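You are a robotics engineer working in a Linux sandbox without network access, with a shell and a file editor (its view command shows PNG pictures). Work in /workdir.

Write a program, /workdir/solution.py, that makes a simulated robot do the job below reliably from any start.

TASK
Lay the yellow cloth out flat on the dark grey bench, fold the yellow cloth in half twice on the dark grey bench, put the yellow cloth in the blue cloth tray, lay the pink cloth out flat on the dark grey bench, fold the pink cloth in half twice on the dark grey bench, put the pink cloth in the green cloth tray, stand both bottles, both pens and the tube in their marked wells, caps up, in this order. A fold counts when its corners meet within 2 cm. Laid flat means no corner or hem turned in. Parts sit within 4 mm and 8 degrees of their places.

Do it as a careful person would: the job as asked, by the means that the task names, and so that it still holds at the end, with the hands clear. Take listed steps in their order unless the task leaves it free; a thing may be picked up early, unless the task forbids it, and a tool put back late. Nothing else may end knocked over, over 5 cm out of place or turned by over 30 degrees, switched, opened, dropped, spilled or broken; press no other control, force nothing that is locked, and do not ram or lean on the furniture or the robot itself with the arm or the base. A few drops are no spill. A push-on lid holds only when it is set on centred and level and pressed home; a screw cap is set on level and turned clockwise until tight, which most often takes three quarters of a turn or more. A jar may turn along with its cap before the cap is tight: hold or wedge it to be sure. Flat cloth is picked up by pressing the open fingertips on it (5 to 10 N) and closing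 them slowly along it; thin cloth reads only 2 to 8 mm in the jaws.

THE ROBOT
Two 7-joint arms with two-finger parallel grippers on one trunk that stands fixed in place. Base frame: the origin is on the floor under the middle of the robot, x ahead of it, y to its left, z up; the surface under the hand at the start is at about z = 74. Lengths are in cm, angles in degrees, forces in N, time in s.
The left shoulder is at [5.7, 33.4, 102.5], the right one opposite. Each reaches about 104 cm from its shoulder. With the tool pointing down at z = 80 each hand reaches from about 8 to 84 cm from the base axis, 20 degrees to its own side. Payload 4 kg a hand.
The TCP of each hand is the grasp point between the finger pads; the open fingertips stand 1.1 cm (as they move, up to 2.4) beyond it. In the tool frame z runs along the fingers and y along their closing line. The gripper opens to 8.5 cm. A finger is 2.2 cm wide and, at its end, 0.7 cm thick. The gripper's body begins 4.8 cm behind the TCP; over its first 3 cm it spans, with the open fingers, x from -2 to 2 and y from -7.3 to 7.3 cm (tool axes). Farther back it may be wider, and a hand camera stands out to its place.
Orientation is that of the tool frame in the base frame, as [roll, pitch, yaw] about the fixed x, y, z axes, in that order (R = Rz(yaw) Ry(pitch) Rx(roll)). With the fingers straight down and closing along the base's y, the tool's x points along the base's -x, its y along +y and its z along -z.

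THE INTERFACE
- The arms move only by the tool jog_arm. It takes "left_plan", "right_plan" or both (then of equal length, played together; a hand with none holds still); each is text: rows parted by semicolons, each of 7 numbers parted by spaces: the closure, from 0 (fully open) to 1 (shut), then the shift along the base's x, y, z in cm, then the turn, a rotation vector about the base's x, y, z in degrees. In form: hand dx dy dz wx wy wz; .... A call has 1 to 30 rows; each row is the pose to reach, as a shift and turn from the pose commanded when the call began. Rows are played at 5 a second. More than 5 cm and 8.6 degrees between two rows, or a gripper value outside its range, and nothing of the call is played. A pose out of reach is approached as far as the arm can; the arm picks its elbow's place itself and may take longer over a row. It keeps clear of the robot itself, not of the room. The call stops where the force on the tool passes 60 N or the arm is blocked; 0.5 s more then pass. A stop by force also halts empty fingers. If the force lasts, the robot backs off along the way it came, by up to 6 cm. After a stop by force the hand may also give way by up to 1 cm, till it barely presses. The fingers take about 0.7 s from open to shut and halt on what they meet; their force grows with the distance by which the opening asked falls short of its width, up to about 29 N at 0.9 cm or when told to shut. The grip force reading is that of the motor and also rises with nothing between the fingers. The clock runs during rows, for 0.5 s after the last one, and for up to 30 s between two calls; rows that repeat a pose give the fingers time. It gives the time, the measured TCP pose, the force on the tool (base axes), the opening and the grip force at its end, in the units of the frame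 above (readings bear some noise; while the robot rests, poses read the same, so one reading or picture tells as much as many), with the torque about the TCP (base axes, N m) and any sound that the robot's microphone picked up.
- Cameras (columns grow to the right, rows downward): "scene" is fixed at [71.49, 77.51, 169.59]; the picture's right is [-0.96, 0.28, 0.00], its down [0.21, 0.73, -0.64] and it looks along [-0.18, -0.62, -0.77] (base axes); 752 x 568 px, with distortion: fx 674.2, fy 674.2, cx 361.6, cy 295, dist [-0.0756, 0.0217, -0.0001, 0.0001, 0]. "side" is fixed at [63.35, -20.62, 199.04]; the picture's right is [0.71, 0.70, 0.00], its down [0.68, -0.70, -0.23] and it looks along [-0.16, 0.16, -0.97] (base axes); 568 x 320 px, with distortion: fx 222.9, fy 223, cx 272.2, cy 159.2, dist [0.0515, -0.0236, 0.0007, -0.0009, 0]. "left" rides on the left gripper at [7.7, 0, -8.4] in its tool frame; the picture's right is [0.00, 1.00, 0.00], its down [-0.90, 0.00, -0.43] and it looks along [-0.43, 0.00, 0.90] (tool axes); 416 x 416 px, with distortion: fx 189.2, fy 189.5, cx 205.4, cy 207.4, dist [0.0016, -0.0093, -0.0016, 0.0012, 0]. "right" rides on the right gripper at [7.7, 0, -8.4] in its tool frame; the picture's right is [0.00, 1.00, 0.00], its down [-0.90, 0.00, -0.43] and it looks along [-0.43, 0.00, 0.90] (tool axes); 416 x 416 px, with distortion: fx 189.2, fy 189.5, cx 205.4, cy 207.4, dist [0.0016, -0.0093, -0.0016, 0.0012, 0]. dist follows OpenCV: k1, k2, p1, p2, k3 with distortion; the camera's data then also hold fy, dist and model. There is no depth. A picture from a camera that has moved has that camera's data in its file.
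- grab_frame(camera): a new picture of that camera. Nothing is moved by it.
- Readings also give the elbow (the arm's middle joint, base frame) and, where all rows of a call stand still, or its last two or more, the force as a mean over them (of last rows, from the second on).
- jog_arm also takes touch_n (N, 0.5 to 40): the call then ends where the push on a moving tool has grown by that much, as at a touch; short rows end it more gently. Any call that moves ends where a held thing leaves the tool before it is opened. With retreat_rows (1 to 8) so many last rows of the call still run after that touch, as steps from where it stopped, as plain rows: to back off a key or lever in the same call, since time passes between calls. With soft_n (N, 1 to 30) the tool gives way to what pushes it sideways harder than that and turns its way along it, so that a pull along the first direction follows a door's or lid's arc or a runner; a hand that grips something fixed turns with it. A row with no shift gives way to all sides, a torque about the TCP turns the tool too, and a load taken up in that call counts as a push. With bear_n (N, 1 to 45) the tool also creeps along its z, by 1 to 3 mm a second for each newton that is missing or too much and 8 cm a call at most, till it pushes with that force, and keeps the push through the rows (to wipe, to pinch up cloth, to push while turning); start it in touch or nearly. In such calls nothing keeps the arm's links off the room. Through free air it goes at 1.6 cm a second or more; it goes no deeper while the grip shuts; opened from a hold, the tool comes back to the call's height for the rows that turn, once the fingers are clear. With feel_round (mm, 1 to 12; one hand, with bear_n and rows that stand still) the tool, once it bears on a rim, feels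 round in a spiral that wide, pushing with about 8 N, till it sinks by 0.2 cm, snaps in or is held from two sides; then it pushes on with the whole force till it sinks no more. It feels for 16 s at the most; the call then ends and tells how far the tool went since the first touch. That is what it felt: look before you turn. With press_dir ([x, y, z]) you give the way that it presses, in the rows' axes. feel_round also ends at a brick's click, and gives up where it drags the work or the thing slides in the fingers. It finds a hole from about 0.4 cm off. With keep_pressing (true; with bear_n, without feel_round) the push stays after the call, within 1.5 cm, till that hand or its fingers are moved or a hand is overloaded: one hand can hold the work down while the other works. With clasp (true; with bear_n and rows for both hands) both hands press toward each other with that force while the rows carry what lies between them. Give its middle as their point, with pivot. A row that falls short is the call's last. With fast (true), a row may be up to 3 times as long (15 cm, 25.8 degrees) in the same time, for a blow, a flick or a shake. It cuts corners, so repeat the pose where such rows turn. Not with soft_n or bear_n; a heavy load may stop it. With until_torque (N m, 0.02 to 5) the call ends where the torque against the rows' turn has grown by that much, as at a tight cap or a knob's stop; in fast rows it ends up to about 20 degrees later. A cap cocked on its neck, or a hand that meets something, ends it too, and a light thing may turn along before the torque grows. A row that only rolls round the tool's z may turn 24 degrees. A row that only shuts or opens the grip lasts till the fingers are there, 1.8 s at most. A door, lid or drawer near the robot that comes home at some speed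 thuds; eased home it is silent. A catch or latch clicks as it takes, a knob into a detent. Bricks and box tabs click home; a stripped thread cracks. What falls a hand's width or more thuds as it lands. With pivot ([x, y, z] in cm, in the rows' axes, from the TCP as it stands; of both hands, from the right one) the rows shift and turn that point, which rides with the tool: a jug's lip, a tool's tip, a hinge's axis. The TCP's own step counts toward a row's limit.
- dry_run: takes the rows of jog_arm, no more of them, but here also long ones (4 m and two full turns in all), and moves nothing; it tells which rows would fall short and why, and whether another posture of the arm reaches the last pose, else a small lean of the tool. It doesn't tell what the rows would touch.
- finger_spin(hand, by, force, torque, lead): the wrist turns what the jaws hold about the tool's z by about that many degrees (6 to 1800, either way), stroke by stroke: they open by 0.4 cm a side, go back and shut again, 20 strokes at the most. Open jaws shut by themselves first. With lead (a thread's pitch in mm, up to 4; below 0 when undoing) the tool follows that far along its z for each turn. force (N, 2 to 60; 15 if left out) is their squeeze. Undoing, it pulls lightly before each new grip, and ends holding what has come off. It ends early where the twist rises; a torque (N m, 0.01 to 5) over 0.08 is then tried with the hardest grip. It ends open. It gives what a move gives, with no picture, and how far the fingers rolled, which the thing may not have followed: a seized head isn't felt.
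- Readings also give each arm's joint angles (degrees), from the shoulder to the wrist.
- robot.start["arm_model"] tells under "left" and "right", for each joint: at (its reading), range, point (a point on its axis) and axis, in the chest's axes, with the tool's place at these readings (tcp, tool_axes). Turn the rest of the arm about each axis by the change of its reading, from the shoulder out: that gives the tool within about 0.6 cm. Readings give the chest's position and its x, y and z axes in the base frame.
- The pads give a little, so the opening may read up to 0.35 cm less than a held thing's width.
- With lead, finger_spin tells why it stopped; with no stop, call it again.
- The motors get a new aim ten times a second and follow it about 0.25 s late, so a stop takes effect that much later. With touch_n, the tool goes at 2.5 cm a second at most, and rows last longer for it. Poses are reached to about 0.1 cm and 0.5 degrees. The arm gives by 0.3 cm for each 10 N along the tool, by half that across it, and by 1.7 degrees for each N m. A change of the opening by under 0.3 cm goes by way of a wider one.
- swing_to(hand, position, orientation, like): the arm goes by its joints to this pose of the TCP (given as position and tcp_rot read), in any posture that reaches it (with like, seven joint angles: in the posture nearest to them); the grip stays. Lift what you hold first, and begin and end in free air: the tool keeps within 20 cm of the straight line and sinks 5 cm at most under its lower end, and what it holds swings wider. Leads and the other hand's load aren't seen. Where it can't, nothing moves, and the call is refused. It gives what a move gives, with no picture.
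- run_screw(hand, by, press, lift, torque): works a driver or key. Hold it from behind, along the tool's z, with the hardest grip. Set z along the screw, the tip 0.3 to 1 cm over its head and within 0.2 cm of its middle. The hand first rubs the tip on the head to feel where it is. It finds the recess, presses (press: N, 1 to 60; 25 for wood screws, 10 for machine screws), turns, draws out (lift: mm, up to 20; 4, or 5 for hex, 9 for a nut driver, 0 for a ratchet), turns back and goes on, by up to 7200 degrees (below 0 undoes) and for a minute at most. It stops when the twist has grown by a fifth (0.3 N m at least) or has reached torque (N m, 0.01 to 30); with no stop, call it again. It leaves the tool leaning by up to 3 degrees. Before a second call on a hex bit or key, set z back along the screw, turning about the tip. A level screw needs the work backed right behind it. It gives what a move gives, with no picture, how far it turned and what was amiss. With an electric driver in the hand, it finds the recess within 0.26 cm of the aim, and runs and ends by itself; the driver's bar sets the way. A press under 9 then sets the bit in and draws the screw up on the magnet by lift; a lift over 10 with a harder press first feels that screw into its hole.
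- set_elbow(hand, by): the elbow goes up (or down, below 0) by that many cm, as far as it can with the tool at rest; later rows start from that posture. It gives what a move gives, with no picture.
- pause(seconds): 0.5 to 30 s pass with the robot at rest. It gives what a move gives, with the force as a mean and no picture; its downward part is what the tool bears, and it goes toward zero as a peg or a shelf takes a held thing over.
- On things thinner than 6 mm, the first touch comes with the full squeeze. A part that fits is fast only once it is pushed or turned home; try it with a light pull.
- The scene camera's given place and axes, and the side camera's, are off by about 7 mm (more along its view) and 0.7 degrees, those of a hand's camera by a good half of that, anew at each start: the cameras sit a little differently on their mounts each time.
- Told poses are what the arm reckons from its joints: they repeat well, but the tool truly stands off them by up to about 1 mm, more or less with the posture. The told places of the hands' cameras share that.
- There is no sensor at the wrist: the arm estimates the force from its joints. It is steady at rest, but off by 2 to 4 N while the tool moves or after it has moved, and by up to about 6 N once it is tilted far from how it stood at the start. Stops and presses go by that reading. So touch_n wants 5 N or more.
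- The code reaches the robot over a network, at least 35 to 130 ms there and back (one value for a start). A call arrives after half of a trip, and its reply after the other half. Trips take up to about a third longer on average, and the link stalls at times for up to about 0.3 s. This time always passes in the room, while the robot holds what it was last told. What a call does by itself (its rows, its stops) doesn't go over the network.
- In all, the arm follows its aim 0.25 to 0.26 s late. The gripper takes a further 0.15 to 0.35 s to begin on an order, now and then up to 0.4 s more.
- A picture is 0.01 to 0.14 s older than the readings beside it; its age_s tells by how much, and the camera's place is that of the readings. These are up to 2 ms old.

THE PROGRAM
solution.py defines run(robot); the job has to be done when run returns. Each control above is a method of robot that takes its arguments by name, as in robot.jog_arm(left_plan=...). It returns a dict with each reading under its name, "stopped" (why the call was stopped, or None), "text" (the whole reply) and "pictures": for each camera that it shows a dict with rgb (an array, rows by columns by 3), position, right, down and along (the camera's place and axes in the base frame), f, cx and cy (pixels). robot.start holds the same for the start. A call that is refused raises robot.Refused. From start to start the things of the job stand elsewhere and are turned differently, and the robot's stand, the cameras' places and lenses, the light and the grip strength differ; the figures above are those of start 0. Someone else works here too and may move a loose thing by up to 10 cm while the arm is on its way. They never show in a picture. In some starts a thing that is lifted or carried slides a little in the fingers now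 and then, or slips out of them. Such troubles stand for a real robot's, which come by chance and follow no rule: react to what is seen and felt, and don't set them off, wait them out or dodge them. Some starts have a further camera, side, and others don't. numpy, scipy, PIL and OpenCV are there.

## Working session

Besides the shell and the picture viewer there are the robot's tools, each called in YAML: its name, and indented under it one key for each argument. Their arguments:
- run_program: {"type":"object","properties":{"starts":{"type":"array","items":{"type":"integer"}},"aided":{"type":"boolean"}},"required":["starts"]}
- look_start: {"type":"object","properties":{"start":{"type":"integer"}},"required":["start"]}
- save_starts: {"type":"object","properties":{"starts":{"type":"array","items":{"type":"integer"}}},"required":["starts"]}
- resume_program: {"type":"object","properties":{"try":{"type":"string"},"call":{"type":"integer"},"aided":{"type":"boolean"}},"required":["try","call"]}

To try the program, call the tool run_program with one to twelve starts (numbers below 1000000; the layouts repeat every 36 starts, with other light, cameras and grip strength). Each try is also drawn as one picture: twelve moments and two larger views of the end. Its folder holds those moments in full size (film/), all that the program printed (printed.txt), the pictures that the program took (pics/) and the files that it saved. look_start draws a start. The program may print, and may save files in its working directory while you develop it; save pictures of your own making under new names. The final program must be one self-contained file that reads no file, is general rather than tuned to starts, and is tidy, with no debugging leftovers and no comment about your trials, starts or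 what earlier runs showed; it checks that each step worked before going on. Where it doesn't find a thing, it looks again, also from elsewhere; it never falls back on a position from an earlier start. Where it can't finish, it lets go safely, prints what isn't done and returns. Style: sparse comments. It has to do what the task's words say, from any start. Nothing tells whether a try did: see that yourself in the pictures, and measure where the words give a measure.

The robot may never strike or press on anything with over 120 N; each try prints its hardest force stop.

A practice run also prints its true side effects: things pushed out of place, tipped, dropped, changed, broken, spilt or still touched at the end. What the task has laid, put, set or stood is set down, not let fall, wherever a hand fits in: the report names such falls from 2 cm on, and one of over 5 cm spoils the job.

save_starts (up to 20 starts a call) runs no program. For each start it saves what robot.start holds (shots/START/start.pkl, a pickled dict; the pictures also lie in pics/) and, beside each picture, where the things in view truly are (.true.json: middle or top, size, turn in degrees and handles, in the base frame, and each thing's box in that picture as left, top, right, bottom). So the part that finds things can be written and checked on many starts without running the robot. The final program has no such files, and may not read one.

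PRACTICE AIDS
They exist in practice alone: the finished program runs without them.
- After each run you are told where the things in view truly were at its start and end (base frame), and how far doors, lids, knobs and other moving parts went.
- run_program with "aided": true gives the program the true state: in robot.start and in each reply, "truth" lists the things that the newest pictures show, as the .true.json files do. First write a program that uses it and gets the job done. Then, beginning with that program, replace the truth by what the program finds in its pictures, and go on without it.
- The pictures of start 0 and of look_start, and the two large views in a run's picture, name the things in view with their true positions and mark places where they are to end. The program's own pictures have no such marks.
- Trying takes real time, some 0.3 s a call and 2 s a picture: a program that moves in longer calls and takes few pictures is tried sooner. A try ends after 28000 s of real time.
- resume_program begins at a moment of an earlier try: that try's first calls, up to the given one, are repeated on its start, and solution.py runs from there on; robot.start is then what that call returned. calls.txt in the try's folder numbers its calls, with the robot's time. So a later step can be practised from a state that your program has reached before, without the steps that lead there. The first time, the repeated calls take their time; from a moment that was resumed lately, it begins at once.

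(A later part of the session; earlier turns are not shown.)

```bash
cd /workdir; sed -n 300,600p src/40_cloth.py
```

```text
        rig = self.rig
        for height in heights:
            rig.move({h: [rig.pose(h).but(grip=q.grip), q.shifted([0, 0, 6]), q.shifted([0, 0, height])] for h, q in plan.items()})
            self.shut(plan, 4)
            rig.move({h: rig.pose(h).shifted([0, 0, 3.5]) for h in plan}, step=2)
            plan = {h: q for h, q in plan.items() if not self.holds(h)}
            if not plan:
                return
        rig.play({h: [rig.pose(h).but(grip=q.grip)] * 2 for h, q in plan.items()})
        self.pinch(plan)

    def take(self, patch, plan, spots):
        """Grips the spots; tells whether each hand got hold of cloth."""
        rig = self.rig
        flat = {h: q for h, q in plan.items() if spots[h].flat}
        if flat:
            self.pinch(flat)
            missed = {h: q.but(grip=min(q.grip, closure(NARROW + 0.7))) for h, q in flat.items() if not self.holds(h)}
            if missed:
                rig.move({h: [rig.pose(h).shifted([0, 0, 2.5]), q.shifted([0, 0, 3])] for h, q in missed.items()}, hold=2)
                self.pinch(missed)
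        if len(flat) < len(plan) and all(self.holds(h) for h in flat):
            self.pluck({h: q for h, q in plan.items() if h not in flat}, (3.0, 1.9, 0.9)[patch.area > 290:])
        return all(self.holds(h) for h in plan)

    def carry(self, ways, step=3.0, **options):
        """Moves hands that hold the cloth; tells whether they all still do."""
        stopped = self.rig.move({h: [reaching(h, q) for q in way] for h, way in ways.items()}, step=step, **options)
        return not stopped and all(self.holds(h) for h in ways)

    def rise(self, hands):
        poses = {h: self.rig.pose(h) for h in hands}
        self.rig.withdraw({h: reaching(h, q.but(p=at(q.p, max(HIGH, q.p[2])))) for h, q in poses.items()}, step=4)

    def let_go(self, hands):
        """Lays down what the hands hold, along a slope toward the middle of the free space; opens them and rises."""
        rig = self.rig
        held = [rig.pose(h).p for h in hands if self.holds(h)]
        if held and held[0][2] > BENCH + 8:
            drop = held[0][2] - BENCH - 6.5
            slope = [np.sign(self.centre[0] - held[0][0]) * min(drop, 24), 0, -drop]
            rig.move({h: reaching(h, rig.pose(h).shifted(slope)) for h in hands}, step=3)
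        rig.play({h: [rig.pose(h).but(grip=closure(3))] * 3 for h in hands})
        self.rise(hands)

    def spread(self, way):
        """Sets the fingertips down and opens the leading ones along the cloth, which draws the pinched ridge flat."""
        def opened(q, width):
            return q.but(p=q.p + at(width / 2 * way, tip_length(width) - tip_length(0) - 0.25), grip=closure(width))

        self.press(HANDS)
        widths = [*np.linspace(0, PINCH, 9)[1:], PINCH, PINCH]
        self.rig.play({h: [opened(self.rig.pose(h), width) for width in widths] for h in HANDS})

    def draw(self, way):
        """Takes the open hands on to the hem and draws the cloth along by it, which pulls out the last pleat."""
        rig = self.rig
        steps = [(0, 2.5, closure(PINCH)), (1.2, 3.5, closure(1.5)), (2.4, 3.5, 1.0), (2.4, 1.3, 1.0)]
        rig.withdraw({h: [rig.pose(h).shifted(at(d * way, z)).but(grip=grip) for d, z, grip in steps] for h in HANDS}, step=1)
        self.slide(HANDS, 7 * way)

    def slide(self, hands, shift):
        """Presses the shut fingertips on the cloth, moves it along the bench and leaves it."""
        rig = self.rig
        self.press(hands)
        rig.move({h: rig.pose(h).shifted(at(shift, 0)) for h in hands}, step=1, **PRESS)
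        rig.withdraw({h: reaching(h, rig.pose(h).but(p=at(rig.pose(h).p, BENCH + 9), grip=0.85)) for h in hands}, step=4)

    def release(self, hands, way, lean):
        """Opens the upper fingers off a fold that has been laid down, and draws the lower ones out from under it."""
        rig = self.rig
        angle = math.radians(max(lean, 28))
        off, back = at(-way * math.cos(angle), math.sin(angle)), at(way * math.sin(angle), math.cos(angle))
        rig.play({h: [rig.pose(h).shifted(w * (0.35 * off + 0.1 * UP)).but(grip=closure(w)) for w in (1, 2, 3, 3)] for h in hands})
        rig.withdraw({h: [reaching(h, rig.pose(h).shifted(4 * back + up * UP)) for up in (0, 6)] for h in hands}, step=2)

    def trail(self, hand, patch, places, start, end):
        """Lifts the cloth by one hand, at the first of the places that suits, and lays it down from start to end."""
        spots = [self.fold_spot(patch, xy) for xy in places]
        choices = [(cost + 0.4 * rank, q, spot) for rank, spot in enumerate(spots) for cost, q in self.grip_options(hand, spot)[:1]]
        if not choices:
            raise Trouble(f"the {patch.colour} cloth is out of reach")
        _, q, spot = min(choices, key=lambda choice: choice[0])
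        self.rig.travel({OTHER[hand]: resting(OTHER[hand])})
        self.hover({hand: q})
        self.led, self.best = np.zeros(2), 0
        if self.take(patch, {hand: q}, {hand: spot}):
            q = self.rig.pose(hand)
            way = [q.but(p=at(q.p, BENCH + 14))]
            way += [q.but(p=at(xy, BENCH + z), lean=(0, 0)) for xy, z in ((q.p, 34), (start, 34), (end, 6.5))]
            self.carry({hand: way}, step=3.5)
        self.let_go([hand])

    def inner_places(self, patch):
        inner = MAP_CORNER + CELL * np.argwhere(patch.depth > 0.75 * patch.depth.max())
        return [inner.mean(0), *self.random.choice(inner, 5)]

    def hang(self, bulk, start, goal):
        """Peels the cloth off the bench and takes both hands to start, their line turned to the goal."""
        poses = {h: self.rig.pose(h) for h in HANDS}
        turn = wrap(goal - bearing(line_of(poses)))
        middle = (poses["left"].p + poses["right"].p)[:2] / 2
        peeled = at(middle + 0.8 * bulk, BENCH + 14)
        stages = [turned(poses, 0, peeled)]
        for part in np.linspace(0, 1, 2 + int(abs(turn) / 25))[1:]:
            stages.append(turned(poses, part * turn, at(peeled + part * (start - peeled), peeled[2] + part ** 0.5 * (start[2] - peeled[2]))))
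        return stages[-1] if self.carry({h: [stage[h] for stage in stages] for h in HANDS}, step=3.5) else None

    def lay(self, patch, spots, flip):
        """Hangs the cloth between both hands, draws it taut and lays it down along x; flipped, its other face comes up."""
        rig = self.rig
        line = line_of({h: rig.pose(h) for h in HANDS})
        bulk = float((patch.middle - rig.pose("left").p[:2]) @ across(unit(line)))
        way = np.array([1.0 if (bulk > 0) != flip else -1.0, 0.0])
        by_hem = all(spot.flat for spot in spots.values())
        whole_hem = by_hem and norm(line) > CLOTH - 6
        centre = self.centre - [4 * (by_hem and way[0] < 0), 0]
        # The lower edge meets the bench at a low angle, so that it trails and is not turned under.
        path = [(-25, 29.5), (-25, 26), (-25, 26), (-17, 23.3), (-1, 6), (2, 6)] if by_hem else [(-21, 32), (5, 6.5), (11, 6.5)]
        path += [(7, 5)] * (flip and by_hem)
        poses = self.hang(bulk * across(unit(line)), at(centre + path[0][0] * way, BENCH + path[0][1]), 90)
        self.led = way * (6 if flip or not by_hem else 1 if whole_hem else 3)
        if not poses:
            return
        room = max((CLOTH - 2 if whole_hem else 34) - norm(line), 1)
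        rig.move({h: rig.pose(h).shifted([0, SIDE[h] * room / 2, 0]) for h in HANDS}, step=0.5, touch_n=5)
        half = min(norm(line_of({h: rig.pose(h) for h in HANDS})) / 2 - 0.25, 15.5)
        log("LAY whole", whole_hem, "way", way[0], "span", norm(line), "taut", 2 * half + 0.5, "flip", flip)  #D
        ways = {h: [poses[h].but(p=at(centre + d * way + [0, SIDE[h] * half], BENCH + z)) for d, z in path] for h in HANDS}
        with_care = by_hem and not flip and all(abs(heading(poses[h].yaw)[1]) > 0.9 for h in HANDS)
        for h in HANDS if with_care else ():
            ways[h][-1] = ways[h][-1].but(lean=(0, 0 if half > 10.5 else poses[h].lean[1]))
            ways[h].append(ways[h][-1].shifted(at(-2.5 * way, -3.0)))
        if self.carry(ways, step=4.3 if by_hem else 3.5) and with_care:
            self.spread(way)
            self.draw(way)

    def spy(self, what):  #D
        self.rig.call("grab_frame", camera="scene")  #D
        t = self.rig.thing(self.colour + " cloth")  #D
        log("SPY", what, t and t["top_z"], t and t["own_corners"])  #D

    @staticmethod
    def unmoved(patch, views):
        """Whether the views show the cloth where it was."""
        shade, seen = blend(views, [v.shade(patch.colour) for v in views], patch.level)
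        near = seen & (cv2.dilate(patch.mask, np.ones((41, 41))) > 0)
        wrong = cv2.erode((near & ((shade > 0) != (patch.mask > 0))).astype(np.uint8), np.ones((7, 7)))
        log("UNMOVED", wrong.sum() * CELL ** 2)  #D
        return wrong.sum() * CELL ** 2 < 6

    def to_middle(self, patch, view, spot):
        """The shift along its closing line that takes the spot halfway between the hems; a pleat is at the end that led."""
        closing, steps = spot.closings[0], np.arange(-15.5, 15.5, 0.05)
        strip = [[at(spot.xy + d * closing + aside * across(closing), patch.level - 0.1) for aside in (-0.4, 0, 0.4)] for d in steps]
        shade, seen = view.read(view.shade(patch.colour), np.array(strip))
        inside = steps[shade.mean(1) > 0]
        if not seen.all() or len(inside) < 2 or abs(np.ptp(inside) - CLOTH) > 1.5:
            return np.zeros(2)
        pleat = max(0, CLOTH - np.ptp(inside)) * unit(self.led) @ closing
        log("MIDDLE", view.hand, inside[0], inside[-1], "pleat", float(pleat))  #D
        return (inside[0] + inside[-1] + pleat) / 2 * closing

    # ---- steps

    def smooth(self, patch, flip=False):
        """Lays the cloth down anew by the best two spots; when that has long brought no gain, it is shaken up."""
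        self.best, self.stale = max(self.best, patch.area), 0 if patch.area > self.best + 25 else self.stale + 1
        stuck = self.stale > 4
        plan, spots = self.choose(patch) if patch.area > 600 or not stuck else (None, None)
        log("ROUND", "stale", self.stale, plan and [(np.round(spots[h].xy, 1).tolist(), spots[h].flat) for h in HANDS])  #D
        if not plan:
            return self.fetch(patch)
        self.hover(plan)
        if self.take(patch, plan, spots):
            self.lay(patch, spots, flip or stuck)
        if flip or stuck:
            self.best = 0
        if any(self.rig.grip[h] > 0.9 for h in HANDS):
            self.let_go(HANDS)

    def fetch(self, patch):
        """Draws the cloth through the middle of the free space by one end, which also undoes its folds."""
        hand = "left" if patch.middle[1] > max(0, self.centre[1] - 8) else "right"
        ring = MAP_CORNER + CELL * outline(patch.depth > min(2.5, 0.7 * patch.depth.max()))
        ends = [ring[np.argmax(ring @ heading(angle))] for angle in self.random.permutation([45, 135, 225, 315])]
        self.trail(hand, patch, ends + self.inner_places(patch), self.centre + [16, -6 * SIDE[hand]], self.centre + [-8, 6 * SIDE[hand]])

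    def turn_out(self, ear):
        """Clamps a tip that curls up, bends it the other way and lays it down; tells whether there was one to clamp."""
        rig, out = self.rig, ear.out
        hinge = ear.corner - max(EAR, ear.size - 0.3) * out
        first = "left" if ear.corner[1] > self.centre[1] else "right"

        def tip(yaw, s, height, lean=0, width=0.0):
            return by_tip(pose(np.zeros(3), yaw, -lean * out, closure(width)), hinge + (s + width / 2) * out, height)

        choices = [(hand, yaw, bent, back) for back in (50, 35, 20) for bent in ((-11, 8, 55), (-13, 6.5, 35))
                   for hand in (first, OTHER[first]) for yaw in sorted(yaws_for(hand, out), key=lambda yaw: abs(abs(yaw) - 146))]
        for hand, yaw, bent, back in choices:
            way = [tip(yaw, *step) for step in [(-1.5, 3.5), (-8, 8, 25), bent, bent, (-6, 7, 0.8 * back), (-1, 3.5, 0.9 * back), (0.6, 1.2, back)]]
            if all(in_reach(hand, q) and gap(q.spheres(), self.obstacles) > 0.3 for q in way):
                break
        else:
            return False
        log("EAR", ear.corner, ear.size, hand, yaw, bent, back)  #D
        rig.travel({OTHER[hand]: resting(OTHER[hand]).shifted([0, 8 * SIDE[OTHER[hand]], 0])})
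        self.hover({hand: tip(yaw, -3, 6, width=3.5)})
        rig.move({hand: [tip(yaw, -3, height, width=3.5) for height in (3, 0.35, 0.35)]}, step=3)
        rig.move({hand: tip(yaw, 0.1, 0.35, width=3.5)}, step=0.7, hold=1)
        self.spy("swept"); rig.call("grab_frame", camera=hand)  #D
        rig.play({hand: [tip(yaw, 0.1, 0.35, width=width) for width in (2.8, 2.1, 1.4, 0.8, 0.4)]})
        self.shut([hand], 1)
        caught = self.holds(hand)
        log("CAUGHT", caught, rig.width(hand))  #D
        if caught:
            rig.move({hand: way}, step=2)
        here = rig.pose(hand).but(grip=closure(1.5))
        rig.play({hand: [here.shifted([0, 0, 0.6])] * 3})
        rig.withdraw({hand: [here.shifted(at(1.5 * out, 2.1)), here.shifted(at(1.5 * out, 8))]}, step=2)
        return caught

    def fold(self, patch, first, goal_x):
        """Lifts the cloth along a middle line and lays the two hanging halves down together."""
        rig = self.rig
        lines = [(patch.middles[k], patch.middles[k + 2]) for k in (0, 1)]
        a, b = min(lines, key=lambda line: abs(unit(line[1] - line[0])[0]) if first else norm(line[1] - line[0]))
        along = unit(b - a)
        inset, span, goal = (FROM_SIDE, NARROW, 90) if first else ((norm(b - a) - 10.4) / 2, WIDE, 180)
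        if first and self.variant % 3 == 0: span = WIDE  #D
        self.variant += first  #D
        ends = [Spot(xy, [across(along)], True, span) for xy in (a + inset * along, b - inset * along)]
        choices = [(*self.pair_plan(spots, goal), spots) for spots in (dict(zip(HANDS, ends)), dict(zip(HANDS, ends[::-1])))]
        _, plan, spots = min(choices, key=lambda choice: choice[0])
        log("FOLD", first, "variant", span, plan and [(np.round(q.p, 1).tolist(), round(q.yaw), np.round(q.lean).tolist()) for q in plan.values()])  #D
        if not plan:
            return self.fetch(patch)
        self.hover(plan)
        views = {h: rig.look(h) for h in HANDS}
        if not self.unmoved(patch, list(views.values())):
            return
        shifts = {h: self.to_middle(patch, views[h], spots[h]) for h in HANDS}
        shifts = shifts if first else dict.fromkeys(HANDS, sum(shifts.values()) / 2)
        if self.take(patch, {h: q.shifted(at(shifts[h], 0)) for h, q in plan.items()}, spots):
            poses = self.hang(np.zeros(2), at((a + b) / 2, BENCH + 17), goal)
            if poses:
                ways, way, lean = self.runway(poses, first, goal_x)
                self.carry({h: ways[h][:1] for h in HANDS}, step=2.5, hold=2); self.spy("hanging")  #D
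                if self.carry(ways, step=2.5):
                    self.spy("laid")  #D
                    self.release(HANDS, way, lean)
        self.led = np.zeros(2)
        if any(rig.grip[h] > 0.9 for h in HANDS):
            self.let_go(HANDS)

    def put_in(self, patch, tray):
        """Clamps the last fold flat, with one finger under it, and draws the cloth low over the rim into the tray."""
        rig, hand = self.rig, "right"
        k = int(np.argmin(patch.middles[:, 1]))
        nose, out = patch.middles[k], unit(patch.middles[k] - patch.middles[k - 2])
        way = min((unit(edge) for edge in tray - np.roll(tray, 1, 0)), key=lambda edge: edge[1])
        lacking = max(self.rim_beside(nose[0]) + 11.3, tray[:, 1].max() + 3) - nose[1]
        log("NOSE", nose, out, "lacking", float(lacking))  #D
        rig.travel({"left": resting("left")})
        if lacking > 0:
            q = reaching(hand, by_tip(pose(np.zeros(3), -180, grip=1.0), patch.middles[k - 2] + 3 * out, 1.6))
            self.hover({hand: q})
            rig.move({hand: q})
            return self.slide([hand], np.array([0, lacking + 1.5]))

        def at_nose(s, height, width):
            return reaching(hand, slanted(nose + s * out, height, out, 54, width))

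        self.hover({hand: at_nose(1.2, 0.15, 3.2)})
        if not self.unmoved(patch, [rig.look(hand)]):
            return None
        rig.move({hand: at_nose(1.2, 0.15, 3.2)}, step=2.5, hold=1)
        rig.move({hand: at_nose(-0.7, 0.15, 3.2)}, step=0.5, hold=1)
        rig.call("grab_frame", camera=hand)  #D
        rig.play({hand: [at_nose(*step) for step in ((-0.7, 0.2, 2.4), (-0.8, 0.3, 1.7), (-1.0, 0.3, 1.2), (-1.2, 0.3, 0.8), (-1.3, 0.3, 0.6))]})
        self.shut([hand], 1)
        rig.call("grab_frame", camera=hand)  #D
        path = [(-13, 4.2, 54), (-7, 4.2, 54), (0, 3.0, 45), (4.5, 1.3, 40), (6.2, 1.3, 40)]
        ways = [at_nose(1, 3.0, 0.6)] + [slanted(tray.mean(0) + d * way, height, way, lean, 0.6) for d, height, lean in path]
        if self.holds(hand) and self.carry({hand: [q.but(grip=1.0) for q in ways]}, step=1.5):
            self.spy("in")  #D
            return self.release([hand], way, 40)
        return self.let_go([hand])
```

```bash
cd /workdir; cat src/80_job.py; cat src/50_find.py
```

```text
# ---------------------------------------------------------------- the job

TRAYS = {"yellow": "blue", "pink": "green"}
ROUNDS = 60
ROUNDS = 30  #D


def survey(rig):
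    """Pictures of the whole bench from both hands."""
    views = []
    for x, y, yaw, lean in ((42, 14, 60, 0), (57, 22, 160, 20), (44, 36, 235, 0)):
        rig.travel({h: reaching(h, pose([x, y * SIDE[h], BENCH + 32], yaw * SIDE[h], (lean, 0))) for h in HANDS})
        views += [rig.look(h) for h in HANDS]
    return views


def free_place(item, others, edge, box):
    """The nearest place for the thing's foot beyond the edge and clear of the others, within a box known to be bench."""
    best = math.inf, None
    for xy in itertools.product(*(np.arange(low + 2, high - 2, 1.5) for low, high in zip(*box))):
        moved = item._replace(foot=item.foot + at(xy - item.middle[:2], 0))
        spheres = moved.spheres()
        if spheres[:, 1].min() > edge + 1 and spheres[:, 1].max() < box[1][1]:
            cost = 0.1 * norm(moved.foot - item.foot) + max(0, 5 - gap(spheres, others)) ** 2 + 0.2 * max(0, 34 - xy[0], xy[0] - 66)
            best = min(best, (cost, moved.foot), key=lambda place: place[0])
    return best[1]


class Job:
    def __init__(self, rig):
        self.rig = rig
        self.kit, self.cloths = Kit(rig), Cloths(rig)
        self.trays, self.heaps = {}, {}
        self.to_fold, self.surveys = list(TRAYS), 0

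    def prepare(self):
        rig = self.rig
        views = [View(rig.robot.start["pictures"][h], h, rig.mount[h]) for h in HANDS if h in rig.robot.start["pictures"]]
        views += survey(rig)
        for h in HANDS:
            rig.mount[h] = calibrate([v for v in views if v.hand == h])
        pickle.dump([(v.hand, v.picture) for v in views], open("views.pkl", "wb"))  #D
        self.arrange(views)

    def arrange(self, views):
        """Finds everything and frees a part of the bench beside the trays."""
        cloths = self.cloths
        self.surveys += 1
        for colour in TRAYS.values():
            tray = find_tray(views, colour)
            self.trays[colour] = self.look_at_tray(colour, np.array([52.0, -34.0]))[0] if tray is None else tray
        rims = np.concatenate(list(self.trays.values()))
        cloths.near_edge = cloths.near_edge or rims[:, 0].min() - 3.5
        cloths.centre = np.array([max(46, cloths.near_edge + 21), rims[:, 1].max() + 17.5])
        log("zone", cloths.centre, cloths.near_edge)  #D
        self.heaps = {colour: find_patch(views, colour, BENCH + 1) or cloths.observe(colour, level=BENCH + 1) for colour in self.to_fold}
        self.kit.locate_all(views)
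        self.clear_kit()
        self.note_obstacles()
        for colour in self.to_fold[1:]:
            self.park(colour)
            self.note_obstacles(self.heaps[colour])

    def look_at_tray(self, colour, around):
        for shift in [(0, 0), (10, 0), (-10, 0), (0, -12), (20, -8), (-18, 8)]:
            self.rig.travel({"right": overlooking("right", around + shift - [4, 0], 27, -180)})
            view = self.rig.look("right")
            tray = find_tray([view], colour)
            if tray is not None:
                return tray, view
        raise Trouble(f"the {colour} tray was not found")

    def note_obstacles(self, parked=None):
        """The kit, the trays' rims, the row of boxes beyond the trays and a cloth that waits its turn."""
        rims = np.concatenate([np.linspace(tray, np.roll(tray, 1, 0), 14).reshape(-1, 2) for tray in self.trays.values()])
        boxes = [(x, self.trays["green"][:, 1].max() - 1, BENCH + 3, 3) for x in self.cloths.near_edge + np.arange(59, 75, 3)]
        cloth = [(*xy, BENCH + 1.5, 1) for xy in parked.rim[::8]] if parked else []
        self.cloths.rims = rims
        self.cloths.obstacles = np.concatenate([self.kit.obstacles(), [(*xy, BENCH + 1.7, 0.8) for xy in rims], boxes + cloth])

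    def clear_kit(self):
        """Moves the bottles and pens that are in the cloths' way farther left."""
        kit = self.kit
        cloth = np.array([(*xy, BENCH + 2, 0.5) for heap in self.heaps.values() for xy in heap.rim[::6]])
        known = np.concatenate([kit.obstacles()[:, :2], cloth[:, :2], *self.trays.values()])
        for kind in sorted(KIT, key=lambda kind: not kit.items[kind].standing):
            item = kit.items[kind]
            edge = self.cloths.centre[1] + 21.5
            if item.spheres()[:, 1].min() < edge:
                foot = free_place(item, np.concatenate([kit.obstacles(but=kind), cloth]), edge, (known.min(0), known.max(0)))
                log("ASIDE", kind.name, item.foot, foot)  #D
                if foot is not None:
                    kit.move_aside(kind, foot)

    def park(self, colour):
        """Takes a cloth to the far side of the bench, out of the other's way."""
        cloths, centre = self.cloths, self.cloths.centre
        room = min([8, *(y - centre[1] - 9 for x, y in self.heaps[self.to_fold[0]].rim if x > centre[0] + 22)])
        around = self.heaps[colour].middle
        for attempt in range(6):
            self.heaps[colour] = patch = cloths.observe(colour, around, BENCH + 1)
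            log("PARK", patch.rim[:, 0].min() - centre[0])  #D
            if patch.rim[:, 0].min() > centre[0] + 23.5 - max(0, attempt - 1):
                return
            around = centre + [33, -4]
            places = cloths.inner_places(patch)
            cloths.trail("left" if centre[1] > -4 else "right", patch, places, centre + [33, max(room, -4)], centre + [33, -8])
        raise Trouble(f"the {colour} cloth could not be moved aside")

    def see(self, colour, around, level):
        """The cloth's outline; if something has been moved into the free space, that is cleared first."""
        patch = self.cloths.observe(colour, around, level)
        if self.surveys < 4 and self.cloths.crowded(patch):
            self.arrange(survey(self.rig))
            patch = self.cloths.observe(colour, patch.middle, level)
        return patch

    def stow(self, patch):
        """Puts the folded cloth in its tray; tells whether it lies there, still folded."""
        colour = TRAYS[patch.colour]
        self.trays[colour] = self.look_at_tray(colour, self.trays[colour].mean(0))[0]
        self.note_obstacles()
        self.cloths.put_in(patch, self.trays[colour])
        self.trays[colour], view = self.look_at_tray(colour, self.trays[colour].mean(0))
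        seen = find_patch([view], patch.colour, BENCH + 1.2)
        if seen: self.cloths.report(seen, patch.colour)  #D
        if not seen:
            return False
        margin = min(cv2.pointPolygonTest(self.trays[colour].astype(np.float32), tuple(xy), True) for xy in seen.rim)
        log("STOWED", self.trays[colour].mean(0), seen.middle, "margin", margin)  #D
        return margin > 0.2 and seen.spans(HALF, HALF, 1.6, 1.2, 2.0)

    def put_away(self, colour):
        """Flat, folded twice and in its tray; begins anew where a step leaves the cloth untidy."""
        cloths, around = self.cloths, self.heaps[colour].middle
        cloths.led, cloths.best = np.zeros(2), 0
        folds = ears = nearly = 0
        for _ in range(ROUNDS):
            patch, around = self.see(colour, around, BENCH + (0.2, 0.4, 0.8)[folds]), None
            ease = 0.1 * np.clip(nearly - 2, 0, 4)
            nearly += patch.spans(CLOTH, CLOTH, 1.4, 1.1, 3.3)
            if folds == 2 and patch.spans(HALF, HALF, 1.3, 0.9, 1.6):
                if self.stow(patch):
                    self.to_fold.remove(colour)
                    return
                around = patch.middle
            elif folds and patch.spans(CLOTH, HALF, 1.2, 0.9, 1.4):
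                folds = 2
                cloths.fold(patch, False, self.trays[TRAYS[colour]][:, 0].mean())
            elif patch.spans(CLOTH, CLOTH, 1.0 + ease, 0.7 + ease, 3.3):
                ear = cloths.find_ear(patch)
                folds, ears = (0, ears + 1) if ear else (1, 0)
                if not ear:
                    cloths.fold(patch, True, 46)
                elif ears % 3 == 0 or not cloths.turn_out(ear):
                    cloths.smooth(patch, flip=ear.size > 1.1)
            elif folds:
                folds = nearly = 0
                cloths.fetch(patch)
            else:
                cloths.smooth(patch)
        raise Trouble(f"the {colour} cloth would not lie flat and fold neatly into its tray")

    def stand(self, kind):
        self.rig.travel({"right": resting("right")})
        self.kit.stand(kind)

    def clear_hands(self):
        if self.kit.taken:
            self.kit.set_down(*self.kit.taken)
        holding = [h for h in HANDS if self.cloths.holds(h)]
        if holding:
            self.cloths.let_go(holding)
        self.cloths.rise(HANDS)
        self.rig.travel({h: resting(h) for h in HANDS})


def run(robot):
    job = Job(Rig(robot))
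    job.cloths.variant = int(robot.start["left_position"][0] * 100)  #D
    steps = [("freeing the bench", job.prepare)]
    steps += [(f"the {colour} cloth", partial(job.put_away, colour)) for colour in TRAYS]
    steps += [(f"the {kind.name}", partial(job.stand, kind)) for kind in KIT]
    try:
        while steps:
            steps[0][1]()
            log("DONE", steps[0][0])  #D
            steps.pop(0)
    except (Trouble, robot.Refused) as trouble:
        print(f"Stopped: {trouble}. Not done: {', '.join(name for name, _ in steps)}.")
    try:
        job.clear_hands()
    except (Trouble, robot.Refused) as trouble:
        print(f"The hands could not be cleared: {trouble}.")


# ---------------------------------------------------------------- finding the trays and the kit

BLOCK_HALF, BLOCK_TOP, WELL_FLOOR = np.array([8.5, 5.5]), BENCH + 3, BENCH + 0.5
Part = namedtuple("Part", "colour radius low high")
Kind = namedtuple("Kind", "name body cap well")
# Wells are given along the block's long and short side; each has a label in its thing's colour.
KIT = [
    Kind("alcohol bottle", Part("white", 1.8, 0, 7.0), Part("blue", 0.85, 7.0, 9.4), (-5.4, 2.55)),
    Kind("cleaner bottle", Part("red", 1.55, 0, 7.7), Part("white", 1.1, 7.7, 9.5), (0.25, 2.55)),
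    Kind("flux pen", Part("orange", 0.8, 0, 10.0), Part("black", 0.8, 10.0, 12.5), (-2.65, -2.6)),
    Kind("oil pen", Part("blue", 0.8, 0, 10.0), Part("black", 0.8, 10.0, 12.5), (3.1, -2.6)),
    Kind("swab tube", Part("green", 1.3, 0, 7.2), Part("white", 1.3, 7.2, 8.2), (5.7, 2.55)),
]
PLAY = 0.12
LIKELY = 0.3


def find_tray(views, colour):
    """Corners of the tray's rim."""
    shade = blend(views, [v.shade(colour) for v in views], BENCH + 2.5)[0]
    for mask in itertools.islice(blobs(shade > 0), 4):
        box = cv2.minAreaRect((MAP_CORNER + CELL * outline(mask)).astype(np.float32))
        if 18 < min(box[1]) and max(box[1]) < 22.5:
            return cv2.boxPoints(box).astype(float)
    return None


class Block(namedtuple("Block", "x y yaw")):
    @property
    def middle(self):
        return np.array([self.x, self.y])

    def place(self, local):
        return self.middle + np.asarray(local) @ [heading(self.yaw), heading(self.yaw + 90)]

    def covers(self, xy):
        return bool((np.abs([heading(self.yaw), heading(self.yaw + 90)] @ (xy - self.middle)) < BLOCK_HALF).all())

    def spheres(self):
        grid = np.stack(np.meshgrid(np.linspace(-7.2, 7.2, 11), np.linspace(-4.2, 4.2, 7)), -1).reshape(-1, 2)
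        return np.array([(*xy, BLOCK_TOP - 1.4, 1.5) for xy in self.place(grid)])


def find_block(views, empty):
    """The block's rough place, from its white top, its coloured labels and its empty wells."""
    white, seen = blend(views, [v.shade("white") for v in views], BLOCK_TOP)
    white = cv2.resize((white * seen).astype(np.float32), None, fx=0.5, fy=0.5, interpolation=cv2.INTER_AREA)
    offsets = (np.moveaxis(np.indices((61, 61)), 0, -1) - 30) * 2 * CELL
    best = 0.4, None
    for yaw in range(0, 360, 4):
        local = offsets @ np.array([heading(yaw), heading(yaw + 90)]).T
        outside = (np.abs(local) - BLOCK_HALF).max(-1)
        pattern = np.where(outside < 0, 1.0, -1.0 * (outside < 1.2))
        for kind in KIT:
            pattern[np.linalg.norm(local - kind.well, axis=-1) < kind.body.radius] = -3 * (kind in empty)
            if kind.body.colour != "white":
                pattern[(np.abs(local - kind.well + [0, kind.body.radius + 0.8]) < [2.0, 0.45]).all(-1)] = -1.5
        fit = cv2.filter2D(white, -1, (pattern / np.abs(pattern).sum()).astype(np.float32), borderType=cv2.BORDER_CONSTANT)
        if fit.max() > best[0]:
            best = fit.max(), Block(*MAP_CORNER + CELL * (2 * np.array(np.unravel_index(fit.argmax(), fit.shape)) + 0.5), yaw)
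    log("block", best[1] and np.array(best[1]), float(best[0]))  #D
    return best[1]


def well_pixel(view, kind, near):
    """Where the picture shows the middle of an empty well's rim, if it is within 1 cm of near."""
    grid = (np.moveaxis(np.indices((141, 141)), 0, -1) - 70) * 0.05
    light, seen = view.read(np.log(view.hsv[..., 2] + 0.3), np.dstack([near + grid, np.full(grid.shape[:2], BLOCK_TOP)]))
    beyond = np.linalg.norm(grid[20:-20, 20:-20], axis=-1) - kind.body.radius - PLAY
    rim = beyond * np.exp(-(beyond / 0.2) ** 2)
    rim = np.where(rim > 0, rim / rim[rim > 0].sum(), -rim / rim[rim < 0].sum()).astype(np.float32)
    fit = cv2.matchTemplate(light, rim, cv2.TM_CCORR)
    if fit.max() < 0.22 or not seen[np.linalg.norm(grid, axis=-1) < kind.body.radius + 0.6].all():
        return None
    peak = np.maximum(fit - 0.85 * fit.max(), 0)
    return view.project(at(near + (peak[..., None] * grid[50:-50, 50:-50]).sum((0, 1)) / peak.sum(), BLOCK_TOP))


def fit_block(views, block, empty, mount, remount):
    """The block's exact place from the rims of its wells; with remount, the camera's offset is refined too."""
    marks = [(view, kind, well_pixel(view, kind, block.place(kind.well))) for view in views for kind in empty]
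    marks = [mark for mark in marks if mark[2] is not None]
    if len(marks) < max(1, len(views) * len(empty) * 0.6):
        return None, mount
    start = np.array([*block, *mount])

    def misses(guess):
        for view in views:
            view.remount(guess[3:])
        gaps = [view.on_level(pixel, BLOCK_TOP)[0] - Block(*guess[:3]).place(kind.well) for view, kind, pixel in marks]
        return np.concatenate([*gaps, (guess - start) * [0.002, 0.002, 0.01, *[0.06 if remount else 10] * 6]])

    best = least_squares(misses, start, loss="soft_l1", f_scale=0.06).x
    log("wells", len(marks), "block", best[:3], "mount", best[3:], "misses", np.round(misses(best)[:-9], 2))  #D
    return Block(*best[:3]), best[3:]


def beyond_hull(points, window):
    """How far each pixel of the window lies outside the points' convex hull."""
    hull = cv2.convexHull(points.reshape(-1, 2).astype(np.float32))[:, 0]
    normals = (np.roll(hull, -1, 0) - hull)[:, ::-1] * np.float32([1, -1])
    normals /= np.linalg.norm(normals, axis=1, keepdims=True) + 1e-6
    pixels = np.moveaxis(np.mgrid[window][::-1], 0, -1).astype(np.float32)
    return (pixels @ normals.T - np.sum(hull * normals, 1)).max(-1)


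class Item(namedtuple("Item", "kind foot axis")):
    @property
    def standing(self):
        return self.axis[2] > 0.7

    @property
    def middle(self):
        return self.foot + self.axis * self.kind.cap.high / 2

    def spheres(self):
        radius = self.kind.body.radius
        return np.array([(*(self.foot + h * self.axis), radius + 0.1) for h in np.linspace(radius, self.kind.cap.high - 0.7 * radius, 8)])

    def likeness(self, views):
        """How well the views show the body, the cap and a margin of another colour, each from -1 to 1."""
        parts = self.kind.body, self.kind.cap
        side = unit(np.cross(self.axis, [1, 0, 0] if self.standing else UP))
        ring = np.array([heading(a) for a in range(0, 360, 20)]) @ [side, np.cross(self.axis, side)]
        sunk = (BLOCK_TOP - WELL_FLOOR) * (self.standing and self.foot[2] > BENCH + 0.3)
        ends = [[self.foot + max(h, sunk) * self.axis + part.radius * ring for h in (part.low, part.high)] for part in parts]
        sums = np.zeros((3, 2))
        for view in views:
            distance = float((self.middle - view.place) @ view.axes[:, 2])
            rims = view.project(ends)
            margin = 0.6 * view.focal[0] / max(distance, 1)
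            low = np.maximum(np.floor(rims.min((0, 1, 2)) - margin - 1), 0).astype(int)
            high = np.minimum(np.ceil(rims.max((0, 1, 2)) + margin + 2), view.rgb.shape[1::-1]).astype(int)
            if distance < 7 or (high <= low).any():
                continue
            window = np.s_[low[1]:high[1], low[0]:high[0]]
            outside = [beyond_hull(rim, window) for rim in rims]
            covers = [np.clip(0.5 - d, 0, 1) for d in outside]
            front = int((view.place - self.foot) @ self.axis > parts[1].low)
            covers[1 - front] *= 1 - covers[front]
            covers.append(np.clip(0.5 + margin - np.minimum(*outside), 0, 1) * (1 - sum(covers)))
            fits = [view.shade(part.colour)[window] for part in parts]
            fits.append(-np.max([fit for fit, part in zip(fits, parts) if not (sunk and part.colour == "white")], axis=0))
            for k, part in enumerate(parts):
                if part.colour == "white" and self.standing:  # upright white is as grey as the bench
                    covers[k] *= np.clip(0.5 - beyond_hull(rims[k, 1], window), 0, 1)
            sums += [((cover * fit)[view.clear[window]].sum(), cover[view.clear[window]].sum()) for cover, fit in zip(covers, fits)]
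        return sums[:, 0] / (sums[:, 1] + 12)

    def refined(self, views):
        """The likeliest place nearby, and how likely it is."""
        def varied(change):
            if self.standing:
                return self._replace(foot=self.foot + at(change, 0))
            axis = at(heading(bearing(self.axis) + 10 * change[2]), 0)
            return self._replace(foot=self.middle + at(change, 0) - axis * self.kind.cap.high / 2, axis=axis)

        count = 2 if self.standing else 3
        simplex = np.vstack([np.full(count, -0.25), 0.6 * np.eye(count)])
        best = minimize(lambda change: -varied(change).likeness(views).sum(), np.zeros(count), method="Nelder-Mead",
                        options={"initial_simplex": simplex, "xatol": 0.01, "fatol": 1e-3, "maxfev": 90})
        item = varied(best.x)
        fits = item.likeness(views)
        return item, float(min(fits.mean(), fits.min() + 0.7))


def guesses(kind, view):
    """Places where the thing would stand or lie, if a spot of its colours in the view were it."""
    radius = kind.body.radius
    for part in (kind.body, kind.cap):
        height = part.high if part.colour == "white" else (part.low + part.high) / 2
        mask = cv2.morphologyEx(((view.shade(part.colour) > 0) & view.clear).astype(np.uint8), cv2.MORPH_CLOSE, np.ones((3, 3)))
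        for blob in itertools.islice(blobs(mask), 10 * (part.colour != "black")):
            pixels = np.argwhere(blob)[:, ::-1]
            if len(pixels) < 8 or view.rays(pixels)[:, 2].max() > -0.2:
                continue
            flat = view.on_level(pixels, BENCH + radius)
            spread, axes = np.linalg.eigh(np.cov(flat.T))
            if spread[0] < 4 and spread[1] < 40:
                yield Item(kind, at(view.on_level(pixels.mean(0), BENCH + height)[0], BENCH), UP)
                for turn in (0, 180) if part is kind.body else ():
                    along = heading(bearing(axes[:, 1]) + turn)
                    yield Item(kind, at(flat.mean(0) - part.high / 2 * along, BENCH + radius), at(along, 0))


def find_item(kind, views, block):
    """The thing as it stands or lies on the bench; None if the views don't show it."""
    found = [item for view in views for item in guesses(kind, view) if not (block and block.covers(item.middle[:2]))]
    found.sort(key=lambda item: -item.likeness(views)[:2].sum())
    item, fit = max((item.refined(views) for item in found[:4]), key=lambda result: result[1], default=(None, 0))
    log("find", kind.name, item and np.round(item.middle, 2), item and np.round(item.axis, 2), fit, item and item.likeness(views))  #D
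    return item if fit > LIKELY else None
```

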